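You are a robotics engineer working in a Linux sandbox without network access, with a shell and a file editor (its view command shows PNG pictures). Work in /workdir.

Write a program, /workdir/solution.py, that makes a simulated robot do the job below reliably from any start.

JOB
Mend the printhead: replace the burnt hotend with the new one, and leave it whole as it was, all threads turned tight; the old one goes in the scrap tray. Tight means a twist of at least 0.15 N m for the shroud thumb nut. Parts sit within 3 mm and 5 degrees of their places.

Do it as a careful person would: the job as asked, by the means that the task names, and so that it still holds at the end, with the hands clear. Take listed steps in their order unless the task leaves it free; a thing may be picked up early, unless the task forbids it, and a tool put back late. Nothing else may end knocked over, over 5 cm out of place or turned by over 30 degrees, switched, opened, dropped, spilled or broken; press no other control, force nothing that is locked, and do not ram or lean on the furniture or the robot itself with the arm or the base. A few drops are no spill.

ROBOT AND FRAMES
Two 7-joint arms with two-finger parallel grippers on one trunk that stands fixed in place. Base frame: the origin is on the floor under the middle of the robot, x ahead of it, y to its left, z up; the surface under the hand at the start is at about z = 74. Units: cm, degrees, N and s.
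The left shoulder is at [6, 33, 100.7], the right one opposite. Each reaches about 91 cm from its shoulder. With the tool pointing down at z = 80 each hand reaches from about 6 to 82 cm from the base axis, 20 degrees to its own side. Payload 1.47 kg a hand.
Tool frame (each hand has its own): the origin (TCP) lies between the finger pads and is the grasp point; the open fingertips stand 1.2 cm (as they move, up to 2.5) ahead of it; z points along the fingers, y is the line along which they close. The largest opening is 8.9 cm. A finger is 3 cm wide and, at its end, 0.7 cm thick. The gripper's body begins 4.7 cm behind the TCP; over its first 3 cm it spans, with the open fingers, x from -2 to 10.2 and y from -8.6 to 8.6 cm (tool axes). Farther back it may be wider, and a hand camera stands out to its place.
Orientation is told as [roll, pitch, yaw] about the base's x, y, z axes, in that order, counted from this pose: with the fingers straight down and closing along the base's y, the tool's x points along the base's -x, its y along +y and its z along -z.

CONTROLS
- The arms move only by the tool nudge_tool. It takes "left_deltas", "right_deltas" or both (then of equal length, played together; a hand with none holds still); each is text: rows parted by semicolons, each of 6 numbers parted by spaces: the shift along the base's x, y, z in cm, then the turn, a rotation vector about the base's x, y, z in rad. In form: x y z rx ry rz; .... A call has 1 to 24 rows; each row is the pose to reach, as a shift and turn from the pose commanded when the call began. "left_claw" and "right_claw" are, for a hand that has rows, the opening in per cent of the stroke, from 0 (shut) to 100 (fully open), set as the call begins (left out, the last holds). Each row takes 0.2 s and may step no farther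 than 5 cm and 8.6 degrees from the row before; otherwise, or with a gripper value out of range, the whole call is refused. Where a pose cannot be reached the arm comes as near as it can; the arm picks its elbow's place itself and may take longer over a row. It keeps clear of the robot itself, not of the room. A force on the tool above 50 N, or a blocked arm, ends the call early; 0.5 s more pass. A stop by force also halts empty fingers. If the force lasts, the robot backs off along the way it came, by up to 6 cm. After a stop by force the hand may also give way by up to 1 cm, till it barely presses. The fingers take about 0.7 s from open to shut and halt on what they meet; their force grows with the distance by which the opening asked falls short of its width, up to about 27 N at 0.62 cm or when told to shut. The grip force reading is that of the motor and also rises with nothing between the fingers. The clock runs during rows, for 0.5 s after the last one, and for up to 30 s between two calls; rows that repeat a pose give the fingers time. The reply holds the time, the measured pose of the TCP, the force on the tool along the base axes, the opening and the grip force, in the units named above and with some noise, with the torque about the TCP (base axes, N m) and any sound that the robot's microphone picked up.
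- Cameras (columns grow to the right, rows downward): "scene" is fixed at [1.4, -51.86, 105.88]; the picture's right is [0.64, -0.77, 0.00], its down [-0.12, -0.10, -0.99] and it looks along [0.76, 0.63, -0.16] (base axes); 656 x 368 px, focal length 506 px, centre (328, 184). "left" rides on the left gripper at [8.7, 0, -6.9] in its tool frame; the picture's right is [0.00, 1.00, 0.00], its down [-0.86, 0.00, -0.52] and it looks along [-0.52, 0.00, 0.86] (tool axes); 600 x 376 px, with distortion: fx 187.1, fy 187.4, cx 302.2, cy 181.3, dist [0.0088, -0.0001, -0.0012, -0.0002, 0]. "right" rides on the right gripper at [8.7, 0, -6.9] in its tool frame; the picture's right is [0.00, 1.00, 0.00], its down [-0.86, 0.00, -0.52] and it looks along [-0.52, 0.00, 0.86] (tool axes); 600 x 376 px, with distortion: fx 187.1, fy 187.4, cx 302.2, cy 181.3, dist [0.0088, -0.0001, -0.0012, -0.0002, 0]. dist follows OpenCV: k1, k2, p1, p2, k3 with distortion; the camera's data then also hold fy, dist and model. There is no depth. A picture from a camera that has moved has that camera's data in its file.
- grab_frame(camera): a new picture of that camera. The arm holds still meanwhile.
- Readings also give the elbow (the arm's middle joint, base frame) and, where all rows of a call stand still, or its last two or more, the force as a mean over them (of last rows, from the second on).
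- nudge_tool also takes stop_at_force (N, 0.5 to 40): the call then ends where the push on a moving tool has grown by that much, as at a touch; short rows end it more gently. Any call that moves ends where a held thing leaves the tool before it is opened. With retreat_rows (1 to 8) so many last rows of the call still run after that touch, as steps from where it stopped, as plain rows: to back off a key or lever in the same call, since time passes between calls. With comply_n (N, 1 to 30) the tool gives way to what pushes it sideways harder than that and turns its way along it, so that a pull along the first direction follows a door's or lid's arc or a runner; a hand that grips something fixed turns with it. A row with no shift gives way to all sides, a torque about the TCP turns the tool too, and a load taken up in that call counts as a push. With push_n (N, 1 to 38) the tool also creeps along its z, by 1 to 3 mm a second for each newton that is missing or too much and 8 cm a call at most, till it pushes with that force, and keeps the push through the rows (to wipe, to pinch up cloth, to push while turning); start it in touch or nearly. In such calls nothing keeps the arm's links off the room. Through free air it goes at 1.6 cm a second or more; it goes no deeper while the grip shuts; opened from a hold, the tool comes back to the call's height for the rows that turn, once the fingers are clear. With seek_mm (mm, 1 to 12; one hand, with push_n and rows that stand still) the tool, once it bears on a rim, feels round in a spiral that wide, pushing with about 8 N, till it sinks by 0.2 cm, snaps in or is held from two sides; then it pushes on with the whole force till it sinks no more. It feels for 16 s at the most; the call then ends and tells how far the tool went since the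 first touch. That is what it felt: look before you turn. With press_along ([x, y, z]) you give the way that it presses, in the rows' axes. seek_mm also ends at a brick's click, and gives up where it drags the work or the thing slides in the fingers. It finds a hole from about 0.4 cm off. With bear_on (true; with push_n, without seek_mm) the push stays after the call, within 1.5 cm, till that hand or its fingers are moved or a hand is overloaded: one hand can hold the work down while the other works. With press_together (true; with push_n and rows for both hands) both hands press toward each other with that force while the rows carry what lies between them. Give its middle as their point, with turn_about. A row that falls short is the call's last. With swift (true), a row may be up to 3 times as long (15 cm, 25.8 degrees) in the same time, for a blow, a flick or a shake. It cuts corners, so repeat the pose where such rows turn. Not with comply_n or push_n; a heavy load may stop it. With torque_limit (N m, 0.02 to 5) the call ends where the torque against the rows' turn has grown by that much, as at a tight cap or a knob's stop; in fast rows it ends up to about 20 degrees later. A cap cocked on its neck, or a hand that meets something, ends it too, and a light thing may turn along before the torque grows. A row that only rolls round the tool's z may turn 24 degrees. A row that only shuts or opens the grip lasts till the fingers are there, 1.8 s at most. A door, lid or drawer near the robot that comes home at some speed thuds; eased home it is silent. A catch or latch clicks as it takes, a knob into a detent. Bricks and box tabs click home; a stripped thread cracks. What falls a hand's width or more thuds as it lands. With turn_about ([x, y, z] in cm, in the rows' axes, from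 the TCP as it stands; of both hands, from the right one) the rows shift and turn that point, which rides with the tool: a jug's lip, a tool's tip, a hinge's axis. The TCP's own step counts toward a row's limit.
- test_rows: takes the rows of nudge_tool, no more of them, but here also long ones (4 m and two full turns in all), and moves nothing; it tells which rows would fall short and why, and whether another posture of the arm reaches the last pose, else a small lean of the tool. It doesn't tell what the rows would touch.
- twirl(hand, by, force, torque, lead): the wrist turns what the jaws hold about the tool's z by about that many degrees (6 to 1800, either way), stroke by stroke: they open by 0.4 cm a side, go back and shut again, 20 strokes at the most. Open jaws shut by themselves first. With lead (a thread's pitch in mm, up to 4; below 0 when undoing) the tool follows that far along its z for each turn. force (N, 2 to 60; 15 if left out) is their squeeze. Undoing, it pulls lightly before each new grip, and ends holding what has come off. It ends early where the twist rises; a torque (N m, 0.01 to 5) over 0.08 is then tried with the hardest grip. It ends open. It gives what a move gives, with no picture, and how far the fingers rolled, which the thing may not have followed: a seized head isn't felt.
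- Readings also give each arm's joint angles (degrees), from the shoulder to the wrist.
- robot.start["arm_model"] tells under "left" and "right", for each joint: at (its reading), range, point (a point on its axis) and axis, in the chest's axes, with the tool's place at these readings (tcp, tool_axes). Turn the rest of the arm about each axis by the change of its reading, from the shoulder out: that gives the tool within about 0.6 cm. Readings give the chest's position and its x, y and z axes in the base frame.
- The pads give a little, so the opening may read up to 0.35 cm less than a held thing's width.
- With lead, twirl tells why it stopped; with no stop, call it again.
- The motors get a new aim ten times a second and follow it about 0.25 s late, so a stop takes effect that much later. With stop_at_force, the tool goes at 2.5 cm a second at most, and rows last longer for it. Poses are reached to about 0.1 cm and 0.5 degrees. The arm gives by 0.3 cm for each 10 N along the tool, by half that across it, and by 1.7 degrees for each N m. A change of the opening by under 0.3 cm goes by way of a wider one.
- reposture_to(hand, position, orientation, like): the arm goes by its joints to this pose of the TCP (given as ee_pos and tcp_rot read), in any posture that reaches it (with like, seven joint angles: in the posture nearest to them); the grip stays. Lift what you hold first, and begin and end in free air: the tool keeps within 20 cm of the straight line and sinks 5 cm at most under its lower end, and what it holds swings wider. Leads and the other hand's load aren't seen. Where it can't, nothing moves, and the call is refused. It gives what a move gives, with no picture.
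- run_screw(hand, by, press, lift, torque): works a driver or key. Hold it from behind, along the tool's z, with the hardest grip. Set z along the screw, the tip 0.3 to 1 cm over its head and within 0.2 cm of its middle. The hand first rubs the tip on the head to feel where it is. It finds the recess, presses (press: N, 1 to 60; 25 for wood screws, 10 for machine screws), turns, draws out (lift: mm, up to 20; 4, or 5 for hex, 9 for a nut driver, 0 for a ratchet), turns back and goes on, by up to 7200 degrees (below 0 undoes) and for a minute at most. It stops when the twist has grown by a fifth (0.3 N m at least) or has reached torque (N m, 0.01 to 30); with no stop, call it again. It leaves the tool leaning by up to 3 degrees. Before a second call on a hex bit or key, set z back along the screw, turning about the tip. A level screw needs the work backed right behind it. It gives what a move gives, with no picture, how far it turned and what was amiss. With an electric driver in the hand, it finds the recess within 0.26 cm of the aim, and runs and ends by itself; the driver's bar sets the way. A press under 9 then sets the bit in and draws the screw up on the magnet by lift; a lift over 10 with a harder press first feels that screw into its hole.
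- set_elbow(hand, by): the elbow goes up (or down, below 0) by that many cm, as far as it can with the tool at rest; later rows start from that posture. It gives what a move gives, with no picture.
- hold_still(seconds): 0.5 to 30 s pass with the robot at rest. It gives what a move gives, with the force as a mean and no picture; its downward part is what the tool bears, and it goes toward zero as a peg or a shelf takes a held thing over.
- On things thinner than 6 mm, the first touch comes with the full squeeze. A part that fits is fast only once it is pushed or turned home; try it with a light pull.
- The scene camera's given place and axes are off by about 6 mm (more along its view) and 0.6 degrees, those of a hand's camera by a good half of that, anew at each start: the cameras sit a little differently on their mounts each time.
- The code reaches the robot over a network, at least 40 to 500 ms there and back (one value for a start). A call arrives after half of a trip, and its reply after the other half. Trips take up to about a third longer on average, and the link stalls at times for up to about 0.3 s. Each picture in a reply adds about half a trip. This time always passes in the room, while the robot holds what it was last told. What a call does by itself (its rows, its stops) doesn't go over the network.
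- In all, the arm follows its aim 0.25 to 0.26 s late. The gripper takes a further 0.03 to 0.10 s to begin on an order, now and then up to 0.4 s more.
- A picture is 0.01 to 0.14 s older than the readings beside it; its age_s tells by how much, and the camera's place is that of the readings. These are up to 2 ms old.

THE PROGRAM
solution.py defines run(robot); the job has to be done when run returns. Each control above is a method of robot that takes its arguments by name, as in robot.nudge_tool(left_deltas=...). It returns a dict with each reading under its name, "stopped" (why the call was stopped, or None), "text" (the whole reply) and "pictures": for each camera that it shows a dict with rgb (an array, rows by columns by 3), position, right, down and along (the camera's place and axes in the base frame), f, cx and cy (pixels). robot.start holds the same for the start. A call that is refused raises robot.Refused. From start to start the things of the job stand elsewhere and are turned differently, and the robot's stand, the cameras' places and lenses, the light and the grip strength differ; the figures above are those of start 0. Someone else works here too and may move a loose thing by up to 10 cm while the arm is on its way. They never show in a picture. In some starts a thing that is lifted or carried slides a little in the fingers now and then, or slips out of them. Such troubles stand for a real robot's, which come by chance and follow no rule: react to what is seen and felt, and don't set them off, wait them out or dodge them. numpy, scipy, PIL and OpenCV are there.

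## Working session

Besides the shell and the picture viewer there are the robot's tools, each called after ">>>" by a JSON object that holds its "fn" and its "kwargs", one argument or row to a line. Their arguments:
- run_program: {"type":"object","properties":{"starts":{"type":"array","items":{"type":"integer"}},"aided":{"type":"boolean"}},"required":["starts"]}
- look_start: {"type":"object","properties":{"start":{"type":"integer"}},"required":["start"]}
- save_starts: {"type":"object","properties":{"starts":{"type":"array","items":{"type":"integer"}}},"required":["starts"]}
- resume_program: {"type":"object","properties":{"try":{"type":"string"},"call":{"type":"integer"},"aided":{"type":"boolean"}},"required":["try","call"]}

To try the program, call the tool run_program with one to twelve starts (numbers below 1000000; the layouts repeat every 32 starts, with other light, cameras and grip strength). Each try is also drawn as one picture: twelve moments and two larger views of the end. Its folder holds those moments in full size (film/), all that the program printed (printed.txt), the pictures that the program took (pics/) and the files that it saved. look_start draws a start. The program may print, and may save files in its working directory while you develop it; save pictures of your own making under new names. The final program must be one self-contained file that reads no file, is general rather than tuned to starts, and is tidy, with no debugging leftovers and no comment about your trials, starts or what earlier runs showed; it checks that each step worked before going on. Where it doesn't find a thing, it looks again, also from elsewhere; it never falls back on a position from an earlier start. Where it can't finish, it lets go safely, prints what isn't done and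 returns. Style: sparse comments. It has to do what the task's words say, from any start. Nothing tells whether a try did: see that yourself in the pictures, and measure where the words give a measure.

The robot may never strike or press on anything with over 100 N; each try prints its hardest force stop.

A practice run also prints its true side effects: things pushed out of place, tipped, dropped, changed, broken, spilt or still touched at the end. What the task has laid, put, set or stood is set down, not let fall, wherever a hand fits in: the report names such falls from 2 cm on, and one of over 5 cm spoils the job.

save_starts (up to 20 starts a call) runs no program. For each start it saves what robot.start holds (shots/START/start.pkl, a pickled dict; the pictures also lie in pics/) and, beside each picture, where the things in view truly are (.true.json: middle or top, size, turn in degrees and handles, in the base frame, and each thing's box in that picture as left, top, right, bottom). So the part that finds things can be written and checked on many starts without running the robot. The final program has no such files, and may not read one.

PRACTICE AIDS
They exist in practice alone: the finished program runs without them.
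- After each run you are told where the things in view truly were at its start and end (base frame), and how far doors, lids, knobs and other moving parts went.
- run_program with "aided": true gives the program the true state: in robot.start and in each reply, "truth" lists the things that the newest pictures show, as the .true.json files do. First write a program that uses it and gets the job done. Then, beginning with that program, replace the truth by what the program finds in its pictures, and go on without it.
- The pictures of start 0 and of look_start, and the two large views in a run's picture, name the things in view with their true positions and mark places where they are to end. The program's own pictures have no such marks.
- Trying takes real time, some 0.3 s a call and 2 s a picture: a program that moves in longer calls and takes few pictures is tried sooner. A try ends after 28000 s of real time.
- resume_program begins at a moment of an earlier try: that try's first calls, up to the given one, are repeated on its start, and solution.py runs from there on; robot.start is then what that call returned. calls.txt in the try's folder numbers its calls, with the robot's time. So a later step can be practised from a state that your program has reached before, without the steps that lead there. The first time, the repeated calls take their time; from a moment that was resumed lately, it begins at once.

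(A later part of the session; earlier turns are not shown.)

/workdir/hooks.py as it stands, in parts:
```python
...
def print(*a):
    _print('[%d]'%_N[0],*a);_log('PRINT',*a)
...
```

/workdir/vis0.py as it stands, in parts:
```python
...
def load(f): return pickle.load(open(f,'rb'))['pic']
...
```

>>> {"fn": "run_program", "kwargs": {
  "starts": [132,133,135,137,139,140,142,143,144,145,146,147],
  "aided": true
}}

```text
start 132: the program ran to its end; ended at 946 s after 172 calls; force stops 0; side effects: none; picture: runs/033_start132/film.png
truly, at the start (base frame, cm): new hotend middle [57.9, -6.4, 75.1], turned 38.0 degrees; fan shroud middle [71.5, 15.5, 79.1], turned -90.0 degrees; shroud thumb nut middle [71.5, 20.3, 80.4], turned -90.0 degrees; shroud thumb nut middle [71.5, 10.7, 80.4], turned -90.0 degrees; burnt hotend middle [71.2, 15.5, 78.0], turned -90.0 degrees; scrap top [73.2, -10.2, 74.4], turned -78.0 degrees; scrap tray middle [73.2, -10.2, 75.4], turned -78.0 degrees
truly, at the end (base frame, cm): new hotend middle [71.2, 15.5, 78.0], turned -90.0 degrees; fan shroud middle [71.5, 15.4, 79.1], turned -90.0 degrees; shroud thumb nut middle [71.5, 20.3, 80.4], turned -79.0 degrees; shroud thumb nut middle [71.5, 10.7, 80.4], turned -95.0 degrees; burnt hotend middle [72.8, -10.2, 75.5], turned -90.0 degrees; scrap top [73.2, -10.2, 74.4], turned -78.0 degrees
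[130] Trying again: the thumb nut slipped out of the fingers.
[169] The printhead is mended.

start 133: the program ran to its end; ended at 933 s after 152 calls; force stops 0; side effects: none; picture: runs/033_start133/film.png
truly, at the start (base frame, cm): new hotend middle [59.5, -8.5, 75.1], turned 30.0 degrees; fan shroud middle [71.5, 15.5, 79.1], turned -90.0 degrees; shroud thumb nut middle [71.5, 20.3, 80.4], turned -90.0 degrees; shroud thumb nut middle [71.5, 10.7, 80.4], turned -90.0 degrees; burnt hotend middle [71.2, 15.5, 78.0], turned -90.0 degrees; scrap top [71.1, -1.8, 74.4], turned 107.0 degrees; scrap tray middle [71.1, -1.8, 75.4], turned 107.0 degrees
truly, at the end (base frame, cm): new hotend middle [71.2, 15.6, 78.0], turned -90.0 degrees; fan shroud middle [71.5, 15.5, 79.1], turned -90.0 degrees; shroud thumb nut middle [71.5, 20.3, 80.4], turned -92.0 degrees; shroud thumb nut middle [71.5, 10.7, 80.4], turned -100.0 degrees; burnt hotend middle [69.9, 0.4, 75.5], turned -75.0 degrees; scrap top [71.1, -1.8, 74.4], turned 107.0 degrees
[149] The printhead is mended.

start 135: the program ran to its end; ended at 927 s after 158 calls; force stops 0; side effects: none; picture: runs/033_start135/film.png
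truly, at the start (base frame, cm): new hotend middle [61.9, -16.8, 75.1], turned -42.0 degrees; fan shroud middle [66.5, 10.5, 79.1], turned -90.0 degrees; shroud thumb nut middle [66.5, 15.3, 80.4], turned -90.0 degrees; shroud thumb nut middle [66.5, 5.7, 80.4], turned -90.0 degrees; burnt hotend middle [66.2, 10.5, 78.0], turned -90.0 degrees; scrap top [79.2, -12.8, 74.4], turned -107.0 degrees
truly, at the end (base frame, cm): new hotend middle [66.2, 10.5, 78.0], turned -90.0 degrees; fan shroud middle [66.5, 10.4, 79.1], turned -90.0 degrees; shroud thumb nut middle [66.5, 15.3, 80.4], turned -86.0 degrees; shroud thumb nut middle [66.5, 5.7, 80.4], turned -94.0 degrees; burnt hotend middle [79.5, -12.7, 75.5], turned -120.0 degrees; scrap top [79.2, -12.8, 74.4], turned -107.0 degrees
[156] The printhead is mended.

start 137: the program ran to its end; ended at 944 s after 155 calls; force stops 0; side effects: none; picture: runs/033_start137/film.png
truly, at the start (base frame, cm): new hotend middle [60.5, -6.0, 75.1], turned 22.0 degrees; fan shroud middle [66.5, 5.5, 79.1], turned -90.0 degrees; shroud thumb nut middle [66.5, 10.3, 80.4], turned -90.0 degrees; shroud thumb nut middle [66.5, 0.7, 80.4], turned -90.0 degrees; burnt hotend middle [66.2, 5.5, 78.0], turned -90.0 degrees; scrap top [60.9, -23.3, 74.4], turned -28.0 degrees; scrap tray middle [60.9, -23.3, 75.4], turned -28.0 degrees; stepper driver module middle [44.2, 55.0, 75.9], turned -90.0 degrees; stepper driver module middle [48.4, 55.0, 75.9], turned 90.0 degrees
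truly, at the end (base frame, cm): new hotend middle [66.2, 5.5, 78.0], turned -90.0 degrees; fan shroud middle [66.6, 5.5, 79.1], turned -90.0 degrees; shroud thumb nut middle [66.5, 10.3, 80.4], turned -93.0 degrees; shroud thumb nut middle [66.5, 0.7, 80.4], turned -91.0 degrees; burnt hotend middle [60.4, -23.0, 75.5], turned -120.0 degrees; scrap top [60.9, -23.3, 74.4], turned -28.0 degrees; stepper driver module middle [44.2, 55.0, 75.9], turned -90.0 degrees; scrap tray middle [60.9, -23.3, 75.4], turned -28.0 degrees; stepper driver module middle [48.4, 55.0, 75.9], turned 90.0 degrees; stepper driver module middle [44.2, 59.5, 75.9], turned 90.0 degrees; stepper driver module middle [48.4, 59.5, 75.9], turned -90.0 degrees; bed relay middle [52.6, 59.5, 76.0], turned -90.0 degrees; stepper driver module middle [44.2, 64.0, 75.9], turned -90.0 degrees; terminal plug middle [56.8, 59.5, 75.8], turned -90.0 degrees; terminal plug middle [52.6, 64.0, 75.8], turned -90.0 degrees
[152] The printhead is mended.

start 139: the program ran to its end; ended at 896 s after 152 calls; force stops 0; side effects: none; picture: runs/033_start139/film.png
truly, at the start (base frame, cm): new hotend middle [61.5, -15.3, 75.1], turned 1.0 degrees; fan shroud middle [66.5, 10.5, 79.1], turned -90.0 degrees; shroud thumb nut middle [66.5, 15.3, 80.4], turned -90.0 degrees; shroud thumb nut middle [66.5, 5.7, 80.4], turned -90.0 degrees; burnt hotend middle [66.2, 10.5, 78.0], turned -90.0 degrees; scrap top [79.9, -9.9, 74.4], turned -120.0 degrees; scrap tray middle [79.9, -9.9, 75.4], turned -120.0 degrees
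truly, at the end (base frame, cm): new hotend middle [66.2, 10.5, 78.0], turned -90.0 degrees; fan shroud middle [66.5, 10.4, 79.1], turned -90.0 degrees; shroud thumb nut middle [66.5, 15.3, 80.4], turned -90.0 degrees; shroud thumb nut middle [66.5, 5.7, 80.4], turned -88.0 degrees; burnt hotend middle [80.4, -9.7, 75.5], turned 120.0 degrees; scrap top [79.9, -9.9, 74.4], turned -120.0 degrees; stepper driver module middle [44.2, 60.0, 75.9], turned -90.0 degrees; stepper driver module middle [48.4, 60.0, 75.9], turned 90.0 degrees
[150] The printhead is mended.

start 140: the program ran to its end; ended at 938 s after 138 calls; force stops 0; side effects: none; picture: runs/033_start140/film.png
truly, at the start (base frame, cm): new hotend middle [61.0, 24.5, 75.1], turned -146.0 degrees; fan shroud middle [66.5, 10.5, 79.1], turned -90.0 degrees; shroud thumb nut middle [66.5, 15.3, 80.4], turned -90.0 degrees; shroud thumb nut middle [66.5, 5.7, 80.4], turned -90.0 degrees; burnt hotend middle [66.2, 10.5, 78.0], turned -90.0 degrees; scrap top [61.5, -8.0, 74.4], turned 170.0 degrees; scrap tray middle [61.5, -8.0, 75.4], turned 170.0 degrees
truly, at the end (base frame, cm): new hotend middle [66.2, 10.5, 78.0], turned -90.0 degrees; fan shroud middle [66.5, 10.4, 79.1], turned -90.0 degrees; shroud thumb nut middle [66.5, 15.3, 80.4], turned -92.0 degrees; shroud thumb nut middle [66.5, 5.7, 80.4], turned -90.0 degrees; burnt hotend middle [61.4, -8.5, 75.5], turned -30.0 degrees; scrap top [61.5, -8.0, 74.4], turned 170.0 degrees; stepper driver module middle [44.2, 60.0, 75.9], turned -90.0 degrees; stepper driver module middle [48.4, 60.0, 75.9], turned 90.0 degrees; scrap tray middle [61.5, -8.0, 75.4], turned 170.0 degrees; stepper driver module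 middle [44.2, 64.5, 75.9], turned 90.0 degrees; stepper driver module middle [48.4, 64.5, 75.9], turned -90.0 degrees
[136] The printhead is mended.

start 142: the program ran to its end; ended at 949 s after 160 calls; force stops 0; side effects: none; picture: runs/033_start142/film.png
truly, at the start (base frame, cm): new hotend middle [63.8, 24.8, 75.1], turned -160.0 degrees; fan shroud middle [66.5, 10.5, 79.1], turned -90.0 degrees; shroud thumb nut middle [66.5, 15.3, 80.4], turned -90.0 degrees; shroud thumb nut middle [66.5, 5.7, 80.4], turned -90.0 degrees; burnt hotend middle [66.2, 10.5, 78.0], turned -90.0 degrees; scrap top [65.6, -16.7, 74.4], turned -158.0 degrees; scrap tray middle [65.6, -16.7, 75.4], turned -158.0 degrees
truly, at the end (base frame, cm): new hotend middle [66.2, 10.5, 78.0], turned -90.0 degrees; fan shroud middle [66.5, 10.4, 79.1], turned -90.0 degrees; shroud thumb nut middle [66.5, 15.3, 80.4], turned -99.0 degrees; shroud thumb nut middle [66.5, 5.7, 80.4], turned -90.0 degrees; burnt hotend middle [65.5, -16.2, 75.5], turned 180.0 degrees; scrap top [65.6, -16.7, 74.4], turned -158.0 degrees; scrap tray middle [65.6, -16.7, 75.4], turned -158.0 degrees
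[158] The printhead is mended.

start 143: the program ran to its end; ended at 984 s after 161 calls; force stops 0; side effects: none; picture: runs/033_start143/film.png
truly, at the start (base frame, cm): new hotend middle [52.8, -1.4, 75.1], turned 108.0 degrees; fan shroud middle [66.5, 5.5, 79.1], turned -90.0 degrees; shroud thumb nut middle [66.5, 10.3, 80.4], turned -90.0 degrees; shroud thumb nut middle [66.5, 0.7, 80.4], turned -90.0 degrees; burnt hotend middle [66.2, 5.5, 78.0], turned -90.0 degrees; scrap top [64.4, -13.8, 74.4], turned -81.0 degrees; scrap tray middle [64.4, -13.8, 75.4], turned -81.0 degrees
truly, at the end (base frame, cm): new hotend middle [66.2, 5.5, 78.0], turned -90.0 degrees; fan shroud middle [66.5, 5.4, 79.1], turned -90.0 degrees; shroud thumb nut middle [66.5, 10.3, 80.4], turned -105.0 degrees; shroud thumb nut middle [66.5, 0.7, 80.4], turned -86.0 degrees; burnt hotend middle [64.6, -13.3, 75.5], turned -105.0 degrees; scrap top [64.4, -13.8, 74.4], turned -81.0 degrees; scrap tray middle [64.4, -13.8, 75.4], turned -81.0 degrees
[158] The printhead is mended.

start 144: the program ran to its end; ended at 876 s after 137 calls; force stops 0; side effects: none; picture: runs/033_start144/film.png
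truly, at the start (base frame, cm): new hotend middle [57.4, 27.3, 75.1], turned -114.0 degrees; fan shroud middle [66.5, 15.5, 79.1], turned -90.0 degrees; shroud thumb nut middle [66.5, 20.3, 80.4], turned -90.0 degrees; shroud thumb nut middle [66.5, 10.7, 80.4], turned -90.0 degrees; burnt hotend middle [66.2, 15.5, 78.0], turned -90.0 degrees; scrap top [57.6, -7.9, 74.4], turned 114.0 degrees; scrap tray middle [57.6, -7.9, 75.4], turned 114.0 degrees
truly, at the end (base frame, cm): new hotend middle [66.2, 15.5, 78.0], turned -90.0 degrees; fan shroud middle [66.5, 15.4, 79.1], turned -90.0 degrees; shroud thumb nut middle [66.5, 20.3, 80.4], turned -81.0 degrees; shroud thumb nut middle [66.5, 10.7, 80.4], turned -92.0 degrees; burnt hotend middle [57.2, -8.0, 75.5], turned -90.0 degrees; scrap top [57.6, -7.9, 74.4], turned 114.0 degrees; scrap tray middle [57.6, -7.9, 75.4], turned 114.0 degrees; stepper driver module middle [44.2, 65.0, 75.9], turned -90.0 degrees; stepper driver module middle [48.4, 65.0, 75.9], turned 90.0 degrees
[135] The printhead is mended.

start 145: the program ran to its end; ended at 900 s after 159 calls; force stops 0; side effects: none; picture: runs/033_start145/film.png
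truly, at the start (base frame, cm): new hotend middle [57.0, -3.5, 75.1], turned 41.0 degrees; fan shroud middle [66.5, 0.5, 79.1], turned -90.0 degrees; shroud thumb nut middle [66.5, 5.3, 80.4], turned -90.0 degrees; shroud thumb nut middle [66.5, -4.3, 80.4], turned -90.0 degrees; burnt hotend middle [66.2, 0.5, 78.0], turned -90.0 degrees; scrap top [62.1, -18.3, 74.4], turned -40.0 degrees; scrap tray middle [62.1, -18.3, 75.4], turned -40.0 degrees; stepper driver module middle [44.2, 50.0, 75.9], turned -90.0 degrees; stepper driver module middle [48.4, 50.0, 75.9], turned 90.0 degrees; flat fuse middle [52.6, 50.0, 75.7], turned -90.0 degrees
truly, at the end (base frame, cm): new hotend middle [66.2, 0.5, 78.0], turned -90.0 degrees; fan shroud middle [66.5, 0.4, 79.1], turned -90.0 degrees; shroud thumb nut middle [66.5, 5.3, 80.4], turned -93.0 degrees; shroud thumb nut middle [66.5, -4.3, 80.4], turned -87.0 degrees; burnt hotend middle [62.0, -18.4, 75.5], turned 120.0 degrees; scrap top [62.1, -18.3, 74.4], turned -40.0 degrees; scrap tray middle [62.1, -18.3, 75.4], turned -40.0 degrees
[156] The printhead is mended.

start 146: the program ran to its end; ended at 904 s after 160 calls; force stops 0; side effects: none; picture: runs/033_start146/film.png
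truly, at the start (base frame, cm): new hotend middle [58.6, -18.0, 75.1], turned -102.0 degrees; fan shroud middle [66.5, 0.5, 79.1], turned -90.0 degrees; shroud thumb nut middle [66.5, 5.3, 80.4], turned -90.0 degrees; shroud thumb nut middle [66.5, -4.3, 80.4], turned -90.0 degrees; burnt hotend middle [66.2, 0.5, 78.0], turned -90.0 degrees; scrap top [71.0, -18.9, 74.4], turned -88.0 degrees; scrap tray middle [71.0, -18.9, 75.4], turned -88.0 degrees; stepper driver module middle [44.2, 50.0, 75.9], turned -90.0 degrees; stepper driver module middle [48.4, 50.0, 75.9], turned 90.0 degrees; flat fuse middle [52.6, 50.0, 75.7], turned -90.0 degrees
truly, at the end (base frame, cm): new hotend middle [66.2, 0.5, 78.0], turned -90.0 degrees; fan shroud middle [66.5, 0.4, 79.1], turned -90.0 degrees; shroud thumb nut middle [66.5, 5.3, 80.4], turned -91.0 degrees; shroud thumb nut middle [66.5, -4.3, 80.4], turned -115.0 degrees; burnt hotend middle [70.4, -18.7, 75.5], turned -90.0 degrees; scrap top [71.0, -18.9, 74.4], turned -88.0 degrees; scrap tray middle [71.0, -18.9, 75.4], turned -88.0 degrees
[157] The printhead is mended.

start 147: the program ran to its end; ended at 972 s after 157 calls; force stops 0; side effects: none; picture: runs/033_start147/film.png
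truly, at the start (base frame, cm): new hotend middle [52.0, 9.5, 75.1], turned 144.0 degrees; fan shroud middle [66.5, 10.5, 79.1], turned -90.0 degrees; shroud thumb nut middle [66.5, 15.3, 80.4], turned -90.0 degrees; shroud thumb nut middle [66.5, 5.7, 80.4], turned -90.0 degrees; burnt hotend middle [66.2, 10.5, 78.0], turned -90.0 degrees; scrap top [61.9, -14.5, 74.4], turned -69.0 degrees; scrap tray middle [61.9, -14.5, 75.4], turned -69.0 degrees
truly, at the end (base frame, cm): new hotend middle [66.2, 10.6, 78.0], turned -90.0 degrees; fan shroud middle [66.5, 10.4, 79.1], turned -90.0 degrees; shroud thumb nut middle [66.5, 15.3, 80.4], turned -110.0 degrees; shroud thumb nut middle [66.5, 5.7, 80.4], turned -82.0 degrees; burnt hotend middle [61.0, -13.3, 75.5], turned -75.0 degrees; scrap top [61.9, -14.5, 74.4], turned -69.0 degrees; stepper driver module middle [44.2, 60.0, 75.9], turned -90.0 degrees; scrap tray middle [61.9, -14.5, 75.4], turned -69.0 degrees; stepper driver module middle [48.4, 60.0, 75.9], turned 90.0 degrees; stepper driver module middle [44.2, 64.5, 75.9], turned 90.0 degrees; stepper driver module middle [48.4, 64.5, 75.9], turned -90.0 degrees
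[82] Trying again: the new hotend slipped out of the fingers.
[155] The printhead is mended.
```

```bash
cd /workdir; for r in runs/033_*; do echo $r; grep -E "nut_gap|rose to|twirl.*(slip|no stop)" $r/log.txt | sed -e 's/.*nut_gap/gap/' -e 's/.* J .*{/{/' | cut -c1-150 | tr '\n' '|'; echo; done; ls runs/033_start132 | grep -v '^v0'; python3 - <<'E'
import pickle,glob
f=sorted(glob.glob('runs/033_start132/v*.pkl'))[-1]
for t in pickle.load(open(f,'rb'))['truth']:print(t)
E
```

```text
runs/033_start132
{'by': 290.0, 'lead': 0.8, 'force': 20.0, 'torque': 0.22} 111.0 the twist at the wrist rose to the torque asked for|gap cpu 0.1 4.440892098500626e-16|{'by': 280.0, 'lead': 0.8, 'force': 20.0, 'torque': 0.22} 125.0 the twist at the wrist rose to the torque asked for|gap cpu 0.1 -0.019999999999999574|
runs/033_start133
{'by': 290.0, 'lead': 0.8, 'force': 20.0, 'torque': 0.22} 87.0 the twist at the wrist rose to the torque asked for|gap cpu 0.0 0.020000000000000462|{'by': 280.0, 'lead': 0.8, 'force': 20.0, 'torque': 0.22} 86.0 the twist at the wrist rose to the torque asked for|gap cpu 0.0 -0.029999999999999583|
runs/033_start135
{'by': 280.0, 'lead': 0.8, 'force': 20.0, 'torque': 0.22} 85.0 the twist at the wrist rose to the torque asked for|gap cpu 0.0 0.03000000000000047|{'by': 270.0, 'lead': 0.8, 'force': 20.0, 'torque': 0.22} 146.0 the twist at the wrist rose to the torque asked for|gap cpu 0.0 0.04000000000000048|
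runs/033_start137
{'by': 270.0, 'lead': 0.8, 'force': 20.0, 'torque': 0.22} 101.0 the twist at the wrist rose to the torque asked for|gap cpu 0.0 4.440892098500626e-16|{'by': 1170.0, 'lead': 0.8, 'force': 20.0, 'torque': 0.22} 980.0 the twist at the wrist rose to the torque asked for|gap cpu 0.0 0.010000000000000453|
runs/033_start139
{'by': 1170.0, 'lead': 0.8, 'force': 20.0, 'torque': 0.22} 996.0 the twist at the wrist rose to the torque asked for|gap cpu 0.0 0.03000000000000047|{'by': 270.0, 'lead': 0.8, 'force': 20.0, 'torque': 0.22} 98.0 the twist at the wrist rose to the torque asked for|gap cpu 0.0 0.010000000000000453|
runs/033_start140
{'by': 280.0, 'lead': 0.8, 'force': 20.0, 'torque': 0.22} 242.0 the twist at the wrist rose to the torque asked for|gap cpu 0.0 0.03000000000000047|{'by': 270.0, 'lead': 0.8, 'force': 20.0, 'torque': 0.22} 85.0 the twist at the wrist rose to the torque asked for|gap cpu 0.0 0.010000000000000453|
runs/033_start142
{'by': 280.0, 'lead': 0.8, 'force': 20.0, 'torque': 0.22} 86.0 the twist at the wrist rose to the torque asked for|gap cpu 0.0 4.440892098500626e-16|{'by': 270.0, 'lead': 0.8, 'force': 20.0, 'torque': 0.22} 85.0 the twist at the wrist rose to the torque asked for|gap cpu 0.0 -0.029999999999999583|
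runs/033_start143
{'by': 280.0, 'lead': 0.8, 'force': 20.0, 'torque': 0.22} 122.0 the twist at the wrist rose to the torque asked for|gap cpu 0.0 -0.03999999999999959|{'by': 270.0, 'lead': 0.8, 'force': 20.0, 'torque': 0.22} 97.0 the twist at the wrist rose to the torque asked for|gap cpu 0.0 4.440892098500626e-16|
runs/033_start144
{'by': 280.0, 'lead': 0.8, 'force': 20.0, 'torque': 0.22} 111.0 the twist at the wrist rose to the torque asked for|gap cpu 0.1 -0.009999999999999565|{'by': 270.0, 'lead': 0.8, 'force': 20.0, 'torque': 0.22} 84.0 the twist at the wrist rose to the torque asked for|gap cpu 0.0 0.010000000000000453|
runs/033_start145
{'by': 1170.0, 'lead': 0.8, 'force': 20.0, 'torque': 0.22} 980.0 the twist at the wrist rose to the torque asked for|gap cpu 0.0 -0.009999999999999565|{'by': 270.0, 'lead': 0.8, 'force': 20.0, 'torque': 0.22} 87.0 the twist at the wrist rose to the torque asked for|gap cpu 0.0 -0.009999999999999565|
runs/033_start146
{'by': 270.0, 'lead': 0.8, 'force': 20.0, 'torque': 0.22} 97.0 the twist at the wrist rose to the torque asked for|gap cpu 0.0 -0.009999999999999565|{'by': 270.0, 'lead': 0.8, 'force': 20.0, 'torque': 0.22} 87.0 the twist at the wrist rose to the torque asked for|gap cpu 0.0 -0.0499999999999996|
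runs/033_start147
{'by': 1180.0, 'lead': 0.8, 'force': 20.0, 'torque': 0.22} 980.0 the twist at the wrist rose to the torque asked for|gap cpu 0.0 -0.029999999999999583|{'by': 1170.0, 'lead': 0.8, 'force': 20.0, 'torque': 0.22} 980.0 the twist at the wrist rose to the torque asked for|gap cpu 0.0 -0.009999999999999565|
calls.txt
film
film.png
log.txt
pics
printed.txt
solution.py
step1.pkl
step2.pkl
step3.pkl
step4.pkl
step5.pkl
step6.pkl
step7.pkl
step8.pkl
step9.pkl
truth.pkl
{'name': 'new hotend', 'centre': [71.2, 15.5, 78.0], 'size': [2.2, 6.4, 2.2], 'yaw': -90.0, 'tilt': 0, 'foot_top_z': [76.9, 79.1]}
{'name': 'fan shroud', 'centre': [71.5, 15.4, 79.1], 'size': [11.4, 4.6, 2.8], 'yaw': -90.0, 'tilt': 0, 'foot_top_z': [77.7, 80.5]}
{'name': 'shroud thumb nut', 'centre': [71.5, 20.3, 80.4], 'size': [2.2, 2.2, 1.7], 'yaw': -79.0, 'tilt': 0, 'foot_top_z': [79.5, 81.2]}
{'name': 'shroud thumb nut', 'centre': [71.5, 10.7, 80.4], 'size': [2.2, 2.2, 1.7], 'yaw': -95.0, 'tilt': 0, 'foot_top_z': [79.5, 81.2]}
{'name': 'burnt hotend', 'centre': [72.8, -10.2, 75.5], 'size': [2.2, 6.4, 2.2], 'yaw': -90.0, 'tilt': 0, 'foot_top_z': [74.4, 76.6]}
{'name': 'scrap', 'top': [73.2, -10.2, 74.4], 'size': [12.4, 9.4], 'yaw': -78.0}
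{'name': 'leaflet', 'centre': [94.0, 17.2, 87.3], 'size': [42.0, 19.3, 26.5], 'yaw': -91.0, 'tilt': 0, 'foot_top_z': [74.0, 100.5]}
{'name': 'scrap tray', 'centre': [73.2, -10.2, 75.4], 'size': [13.0, 10.0, 2.8], 'yaw': -78.0, 'tilt': 0, 'foot_top_z': [74.0, 76.8]}
```

View /workdir/runs/033_start132/film.png

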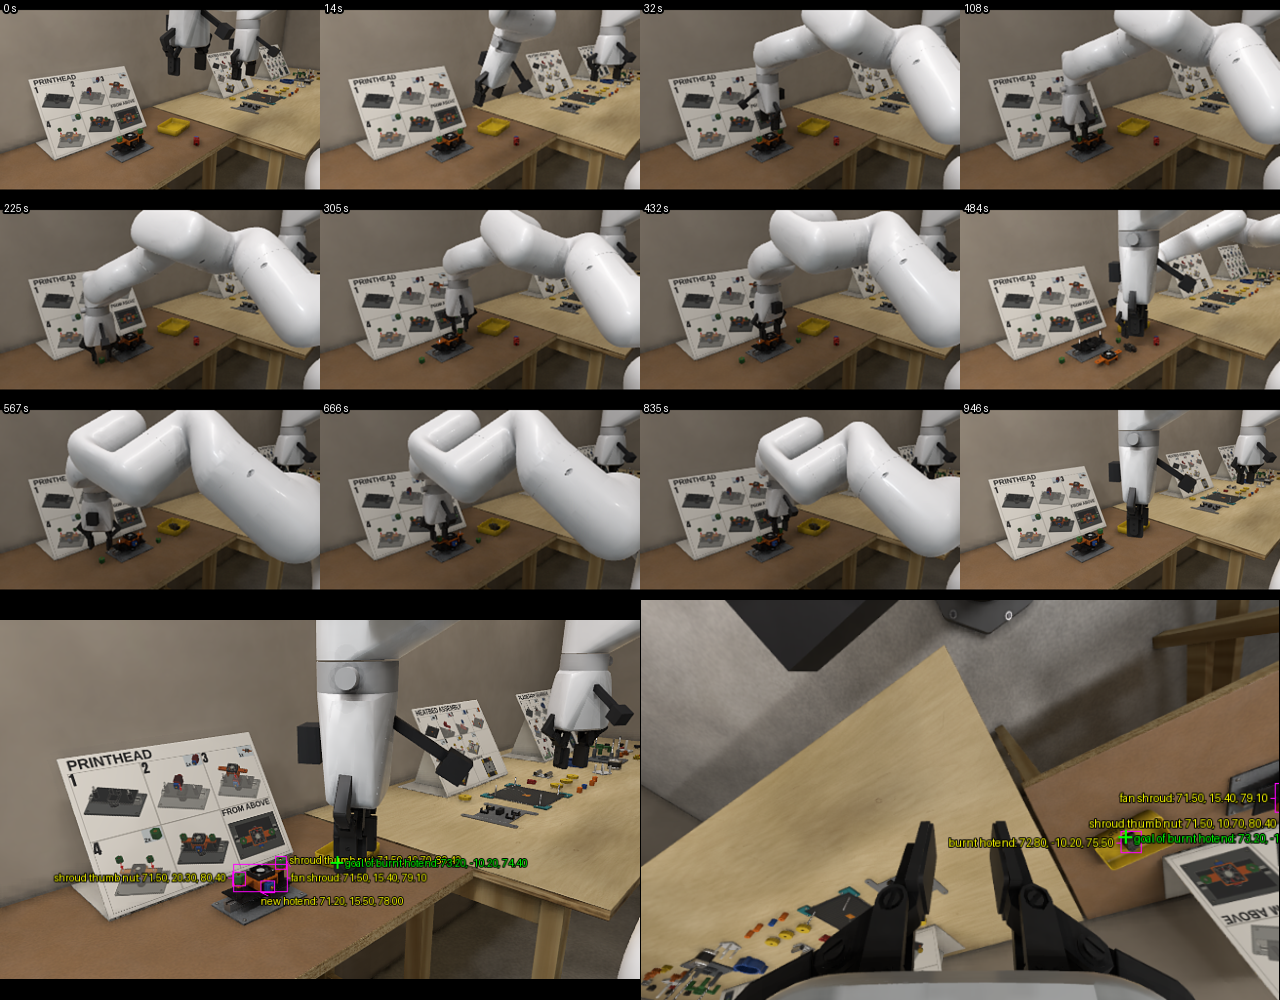

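>>> {"fn": "run_program", "kwargs": {
  "starts": [160,161,162,163,166,168,170,173,180,181,182,183],
  "aided": true
}}

```text
start 160: the program ran to its end; ended at 1027 s after 203 calls; force stops 0; side effects: none; picture: runs/034_start160/film.png
truly, at the start (base frame, cm): new hotend middle [68.1, 21.1, 75.1], turned 43.0 degrees; fan shroud middle [66.5, 5.5, 79.1], turned -90.0 degrees; shroud thumb nut middle [66.5, 10.3, 80.4], turned -90.0 degrees; shroud thumb nut middle [66.5, 0.7, 80.4], turned -90.0 degrees; burnt hotend middle [66.2, 5.5, 78.0], turned -90.0 degrees; scrap top [75.1, -16.0, 74.4], turned -101.0 degrees; stepper driver module middle [48.4, 55.0, 75.9], turned 90.0 degrees; stepper driver module middle [44.2, 55.0, 75.9], turned -90.0 degrees; flat fuse middle [52.6, 55.0, 75.7], turned -90.0 degrees; stepper driver module middle [44.2, 59.5, 75.9], turned 90.0 degrees; stepper driver module middle [48.4, 59.5, 75.9], turned -90.0 degrees; bed relay middle [52.6, 59.5, 76.0], turned -90.0 degrees; scrap tray middle [75.1, -16.0, 75.4], turned -101.0 degrees; terminal plug middle [56.8, 59.5, 75.8], turned -90.0 degrees; stepper driver module middle [44.2, 64.0, 75.9], turned -90.0 degrees; flat fuse middle [48.4, 64.0, 75.7], turned -90.0 degrees
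truly, at the end (base frame, cm): new hotend middle [66.2, 5.6, 78.0], turned -90.0 degrees; fan shroud middle [66.5, 5.5, 79.1], turned -89.0 degrees; shroud thumb nut middle [66.5, 10.3, 80.4], turned -91.0 degrees; shroud thumb nut middle [66.5, 0.7, 80.4], turned -93.0 degrees; burnt hotend middle [74.5, -16.1, 75.5], turned -90.0 degrees; scrap top [75.1, -16.0, 74.4], turned -101.0 degrees; stepper driver module middle [44.2, 55.0, 75.9], turned -90.0 degrees; stepper driver module middle [48.4, 55.0, 75.9], turned 90.0 degrees; stepper driver module middle [44.2, 59.5, 75.9], turned 90.0 degrees; stepper driver module middle [48.4, 59.5, 75.9], turned -90.0 degrees; bed relay middle [52.6, 59.5, 76.0], turned -90.0 degrees; stepper driver module middle [44.2, 64.0, 75.9], turned -90.0 degrees; terminal plug middle [56.8, 59.5, 75.8], turned -90.0 degrees
[106] Trying again: the fingers did not get hold of the new hotend.
[123] Trying again: the new hotend has slid in the fingers.
[200] The printhead is mended.

start 161: the program ran to its end; ended at 917 s after 159 calls; force stops 0; side effects: none; picture: runs/034_start161/film.png
truly, at the start (base frame, cm): new hotend middle [60.5, -6.7, 75.1], turned 175.0 degrees; fan shroud middle [66.5, 10.5, 79.1], turned -90.0 degrees; shroud thumb nut middle [66.5, 15.3, 80.4], turned -90.0 degrees; shroud thumb nut middle [66.5, 5.7, 80.4], turned -90.0 degrees; burnt hotend middle [66.2, 10.5, 78.0], turned -90.0 degrees; scrap top [76.6, -12.4, 74.4], turned -91.0 degrees
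truly, at the end (base frame, cm): new hotend middle [66.2, 10.5, 78.0], turned -90.0 degrees; fan shroud middle [66.5, 10.4, 79.1], turned -90.0 degrees; shroud thumb nut middle [66.5, 15.3, 80.4], turned -86.0 degrees; shroud thumb nut middle [66.5, 5.7, 80.4], turned -88.0 degrees; burnt hotend middle [77.0, -11.8, 75.5], turned 135.0 degrees; scrap top [76.6, -12.4, 74.4], turned -91.0 degrees
[157] The printhead is mended.

start 162: the program ran to its end; ended at 1021 s after 178 calls; force stops 0; side effects: none; picture: runs/034_start162/film.png
truly, at the start (base frame, cm): new hotend middle [58.0, 1.0, 75.1], turned 20.0 degrees; fan shroud middle [66.5, 10.5, 79.1], turned -90.0 degrees; shroud thumb nut middle [66.5, 15.3, 80.4], turned -90.0 degrees; shroud thumb nut middle [66.5, 5.7, 80.4], turned -90.0 degrees; burnt hotend middle [66.2, 10.5, 78.0], turned -90.0 degrees; scrap top [62.5, -15.6, 74.4], turned -106.0 degrees; scrap tray middle [62.5, -15.6, 75.4], turned -106.0 degrees
truly, at the end (base frame, cm): new hotend middle [66.2, 10.5, 78.0], turned -90.0 degrees; fan shroud middle [66.5, 10.4, 79.1], turned -90.0 degrees; shroud thumb nut middle [66.5, 15.3, 80.4], turned -109.0 degrees; shroud thumb nut middle [66.5, 5.7, 80.4], turned -86.0 degrees; burnt hotend middle [62.5, -15.7, 75.5], turned -120.0 degrees; scrap top [62.5, -15.6, 74.4], turned -106.0 degrees; scrap tray middle [62.5, -15.6, 75.4], turned -106.0 degrees
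[131] Trying again: the thumb nut has shifted in the fingers.
[176] The printhead is mended.

start 163: the program ran to its end; ended at 909 s after 168 calls; force stops 0; side effects: none; picture: runs/034_start163/film.png
truly, at the start (base frame, cm): new hotend middle [56.2, -9.7, 75.1], turned -150.0 degrees; fan shroud middle [71.5, 15.5, 79.1], turned -90.0 degrees; shroud thumb nut middle [71.5, 20.3, 80.4], turned -90.0 degrees; shroud thumb nut middle [71.5, 10.7, 80.4], turned -90.0 degrees; burnt hotend middle [71.2, 15.5, 78.0], turned -90.0 degrees; scrap top [82.4, -5.9, 74.4], turned -101.0 degrees
truly, at the end (base frame, cm): new hotend middle [71.2, 15.5, 78.0], turned -90.0 degrees; fan shroud middle [71.5, 15.4, 79.1], turned -90.0 degrees; shroud thumb nut middle [71.5, 20.3, 80.4], turned -95.0 degrees; shroud thumb nut middle [71.5, 10.7, 80.4], turned -87.0 degrees; burnt hotend middle [82.3, -6.0, 75.5], turned -90.0 degrees; scrap top [82.4, -5.9, 74.4], turned -101.0 degrees; stepper driver module middle [49.2, 65.0, 75.9], turned -90.0 degrees
[165] The printhead is mended.

start 166: the program ran to its end; ended at 978 s after 160 calls; force stops 0; side effects: none; picture: runs/034_start166/film.png
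truly, at the start (base frame, cm): new hotend middle [56.5, -19.3, 75.1], turned 137.0 degrees; fan shroud middle [66.5, 0.5, 79.1], turned -90.0 degrees; shroud thumb nut middle [66.5, 5.3, 80.4], turned -90.0 degrees; shroud thumb nut middle [66.5, -4.3, 80.4], turned -90.0 degrees; burnt hotend middle [66.2, 0.5, 78.0], turned -90.0 degrees; scrap top [75.2, -23.7, 74.4], turned -111.0 degrees
truly, at the end (base frame, cm): new hotend middle [66.2, 0.5, 78.0], turned -91.0 degrees; fan shroud middle [66.5, 0.4, 79.1], turned -90.0 degrees; shroud thumb nut middle [66.5, 5.3, 80.4], turned -84.0 degrees; shroud thumb nut middle [66.5, -4.3, 80.4], turned -93.0 degrees; burnt hotend middle [74.8, -23.7, 75.5], turned -90.0 degrees; scrap top [75.2, -23.7, 74.4], turned -111.0 degrees
[157] The printhead is mended.

start 168: the program ran to its end; ended at 904 s after 149 calls; force stops 0; side effects: none; picture: runs/034_start168/film.png
truly, at the start (base frame, cm): new hotend middle [70.5, 6.6, 75.2], turned -169.0 degrees; fan shroud middle [66.5, 15.5, 79.1], turned -90.0 degrees; shroud thumb nut middle [66.5, 20.3, 80.4], turned -90.0 degrees; shroud thumb nut middle [66.5, 10.7, 80.4], turned -90.0 degrees; burnt hotend middle [66.2, 15.5, 78.0], turned -90.0 degrees; scrap top [65.5, -5.5, 74.4], turned -88.0 degrees; scrap tray middle [65.5, -5.5, 75.4], turned -88.0 degrees
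truly, at the end (base frame, cm): new hotend middle [66.2, 15.5, 78.0], turned -90.0 degrees; fan shroud middle [66.5, 15.4, 79.1], turned -90.0 degrees; shroud thumb nut middle [66.5, 20.3, 80.4], turned -88.0 degrees; shroud thumb nut middle [66.5, 10.7, 80.4], turned -88.0 degrees; burnt hotend middle [65.2, -5.7, 75.5], turned -90.0 degrees; scrap top [65.5, -5.5, 74.4], turned -88.0 degrees; stepper driver module middle [44.2, 65.0, 75.9], turned -90.0 degrees; stepper driver module middle [48.4, 65.0, 75.9], turned 90.0 degrees
[147] The printhead is mended.

start 170: the program ran to its end; ended at 882 s after 144 calls; force stops 0; side effects: none; picture: runs/034_start170/film.png
truly, at the start (base frame, cm): new hotend middle [70.7, 34.6, 75.1], turned 62.0 degrees; fan shroud middle [71.5, 20.5, 79.1], turned -90.0 degrees; shroud thumb nut middle [71.5, 25.3, 80.4], turned -90.0 degrees; shroud thumb nut middle [71.5, 15.7, 80.4], turned -90.0 degrees; burnt hotend middle [71.2, 20.5, 78.0], turned -90.0 degrees; scrap top [67.3, -0.9, 74.4], turned -43.0 degrees; stepper driver module middle [49.2, 70.0, 75.9], turned -90.0 degrees; stepper driver module middle [53.4, 70.0, 75.9], turned 90.0 degrees; flat fuse middle [57.6, 70.0, 75.7], turned -90.0 degrees; stepper driver module middle [49.2, 74.5, 75.9], turned 90.0 degrees; stepper driver module middle [53.4, 74.5, 75.9], turned -90.0 degrees; bed relay middle [57.6, 74.5, 76.0], turned -90.0 degrees; terminal plug middle [61.8, 74.5, 75.8], turned -90.0 degrees
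truly, at the end (base frame, cm): new hotend middle [71.2, 20.5, 78.0], turned -91.0 degrees; fan shroud middle [71.5, 20.4, 79.1], turned -90.0 degrees; shroud thumb nut middle [71.5, 25.3, 80.4], turned -88.0 degrees; shroud thumb nut middle [71.5, 15.7, 80.4], turned -95.0 degrees; burnt hotend middle [67.1, -1.3, 75.5], turned -60.0 degrees; scrap top [67.3, -0.9, 74.4], turned -43.0 degrees
[142] The printhead is mended.

start 173: the program ran to its end; ended at 924 s after 159 calls; force stops 0; side effects: none; picture: runs/034_start173/film.png
truly, at the start (base frame, cm): new hotend middle [60.4, -8.1, 75.1], turned 0.0 degrees; fan shroud middle [66.5, 5.5, 79.1], turned -90.0 degrees; shroud thumb nut middle [66.5, 10.3, 80.4], turned -90.0 degrees; shroud thumb nut middle [66.5, 0.7, 80.4], turned -90.0 degrees; burnt hotend middle [66.2, 5.5, 78.0], turned -90.0 degrees; scrap top [72.7, -17.5, 74.4], turned -95.0 degrees; scrap tray middle [72.7, -17.5, 75.4], turned -95.0 degrees
truly, at the end (base frame, cm): new hotend middle [66.2, 5.6, 78.0], turned -90.0 degrees; fan shroud middle [66.5, 5.4, 79.1], turned -90.0 degrees; shroud thumb nut middle [66.5, 10.3, 80.4], turned -88.0 degrees; shroud thumb nut middle [66.5, 0.7, 80.4], turned -89.0 degrees; burnt hotend middle [72.3, -17.5, 75.5], turned -90.0 degrees; scrap top [72.7, -17.5, 74.4], turned -95.0 degrees
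[156] The printhead is mended.

start 180: the program ran to its end; ended at 893 s after 140 calls; force stops 0; side effects: none; picture: runs/034_start180/film.png
truly, at the start (base frame, cm): new hotend middle [60.0, 26.9, 75.1], turned -157.0 degrees; fan shroud middle [71.5, 20.5, 79.1], turned -90.0 degrees; shroud thumb nut middle [71.5, 25.3, 80.4], turned -90.0 degrees; shroud thumb nut middle [71.5, 15.7, 80.4], turned -90.0 degrees; burnt hotend middle [71.2, 20.5, 78.0], turned -90.0 degrees; scrap top [64.8, 1.3, 74.4], turned -59.0 degrees; stepper driver module middle [49.2, 70.0, 75.9], turned -90.0 degrees; stepper driver module middle [53.4, 70.0, 75.9], turned 90.0 degrees; flat fuse middle [57.6, 70.0, 75.7], turned -90.0 degrees; stepper driver module middle [49.2, 74.5, 75.9], turned 90.0 degrees; stepper driver module middle [53.4, 74.5, 75.9], turned -90.0 degrees; bed relay middle [57.6, 74.5, 76.0], turned -90.0 degrees; scrap tray middle [64.8, 1.3, 75.4], turned -59.0 degrees; terminal plug middle [61.8, 74.5, 75.8], turned -90.0 degrees; stepper driver module middle [49.2, 79.0, 75.9], turned -90.0 degrees; flat fuse middle [53.4, 79.0, 75.7], turned -90.0 degrees
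truly, at the end (base frame, cm): new hotend middle [71.2, 20.5, 78.0], turned -90.0 degrees; fan shroud middle [71.5, 20.4, 79.1], turned -90.0 degrees; shroud thumb nut middle [71.5, 25.3, 80.4], turned -92.0 degrees; shroud thumb nut middle [71.5, 15.7, 80.4], turned -84.0 degrees; burnt hotend middle [64.5, 1.1, 75.5], turned -74.0 degrees; scrap top [64.8, 1.3, 74.4], turned -59.0 degrees
[138] The printhead is mended.

start 181: the program ran to its end; ended at 984 s after 201 calls; force stops 0; side effects: none; picture: runs/034_start181/film.png
truly, at the start (base frame, cm): new hotend middle [70.3, 0.5, 75.2], turned 19.0 degrees; fan shroud middle [66.5, 10.5, 79.1], turned -90.0 degrees; shroud thumb nut middle [66.5, 15.3, 80.4], turned -90.0 degrees; shroud thumb nut middle [66.5, 5.7, 80.4], turned -90.0 degrees; burnt hotend middle [66.2, 10.5, 78.0], turned -90.0 degrees; scrap top [75.4, -13.9, 74.4], turned -115.0 degrees
truly, at the end (base frame, cm): new hotend middle [66.2, 10.5, 78.0], turned -180.0 degrees; fan shroud middle [66.5, 10.4, 79.1], turned -90.0 degrees; shroud thumb nut middle [66.5, 15.3, 80.4], turned -97.0 degrees; shroud thumb nut middle [66.5, 5.7, 80.4], turned -110.0 degrees; burnt hotend middle [75.0, -13.5, 75.5], turned -90.0 degrees; scrap top [75.4, -13.9, 74.4], turned -115.0 degrees
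[107] Trying again: the new hotend slipped out of the fingers.
[199] The printhead is mended.

start 182: the program ran to its end; ended at 963 s after 174 calls; force stops 0; side effects: none; picture: runs/034_start182/film.png
truly, at the start (base frame, cm): new hotend middle [62.5, -5.3, 75.1], turned -98.0 degrees; fan shroud middle [66.5, 10.5, 79.1], turned -90.0 degrees; shroud thumb nut middle [66.5, 15.3, 80.4], turned -90.0 degrees; shroud thumb nut middle [66.5, 5.7, 80.4], turned -90.0 degrees; burnt hotend middle [66.2, 10.5, 78.0], turned -90.0 degrees; scrap top [84.1, -8.5, 74.4], turned -88.0 degrees
truly, at the end (base frame, cm): new hotend middle [66.2, 10.5, 78.0], turned -90.0 degrees; fan shroud middle [66.5, 10.4, 79.1], turned -90.0 degrees; shroud thumb nut middle [66.5, 15.3, 80.4], turned -91.0 degrees; shroud thumb nut middle [66.5, 5.7, 80.4], turned 92.0 degrees; burnt hotend middle [83.8, -8.4, 75.5], turned -90.0 degrees; scrap top [84.1, -8.5, 74.4], turned -88.0 degrees
[172] The printhead is mended.

start 183: the program ran to its end; ended at 1516 s after 410 calls; force stops 0; side effects: none; picture: runs/034_start183/film.png
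truly, at the start (base frame, cm): new hotend middle [55.5, 4.9, 75.1], turned -92.0 degrees; fan shroud middle [66.5, 10.5, 79.1], turned -90.0 degrees; shroud thumb nut middle [66.5, 15.3, 80.4], turned -90.0 degrees; shroud thumb nut middle [66.5, 5.7, 80.4], turned -90.0 degrees; burnt hotend middle [66.2, 10.5, 78.0], turned -90.0 degrees; scrap top [60.3, -14.4, 74.4], turned -39.0 degrees; scrap tray middle [60.3, -14.4, 75.4], turned -39.0 degrees
truly, at the end (base frame, cm): new hotend middle [66.2, 10.5, 78.0], turned -90.0 degrees; fan shroud middle [66.6, 10.5, 79.1], turned -90.0 degrees; shroud thumb nut middle [66.5, 15.3, 80.4], turned 115.0 degrees; shroud thumb nut middle [66.5, 5.7, 80.4], turned 4.0 degrees; burnt hotend middle [59.1, -14.0, 75.5], turned -45.0 degrees; scrap top [60.3, -14.4, 74.4], turned -39.0 degrees; scrap tray middle [60.3, -14.4, 75.4], turned -39.0 degrees; flat fuse middle [52.6, 60.0, 75.7], turned -90.0 degrees
[31] Trying again: the thumb nut slipped out of the fingers.
[49] Trying again: the thumb nut slipped out of the fingers.
[100] Trying again: the new hotend has slid in the fingers.
[149] Trying again: the thumb nut slipped out of the fingers.
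[166] Trying again: the thumb nut has shifted in the fingers.
[187] Trying again: the fingers did not get hold of the thumb nut.
[201] Trying again: the thumb nut has shifted in the fingers.
[221] Trying again: the thumb nut has shifted in the fingers.
[222] Trying again: the thumb nut slipped out of the fingers.
[236] Trying again: the thumb nut has shifted in the fingers.
[256] Trying again: the thumb nut has shifted in the fingers.
[319] Trying again: the fingers did not get hold of the thumb nut.
[348] Trying again: the thumb nut is not yet in hand.
[370] Trying again: the thumb nut is not yet in hand.
[408] The printhead is mended.
```

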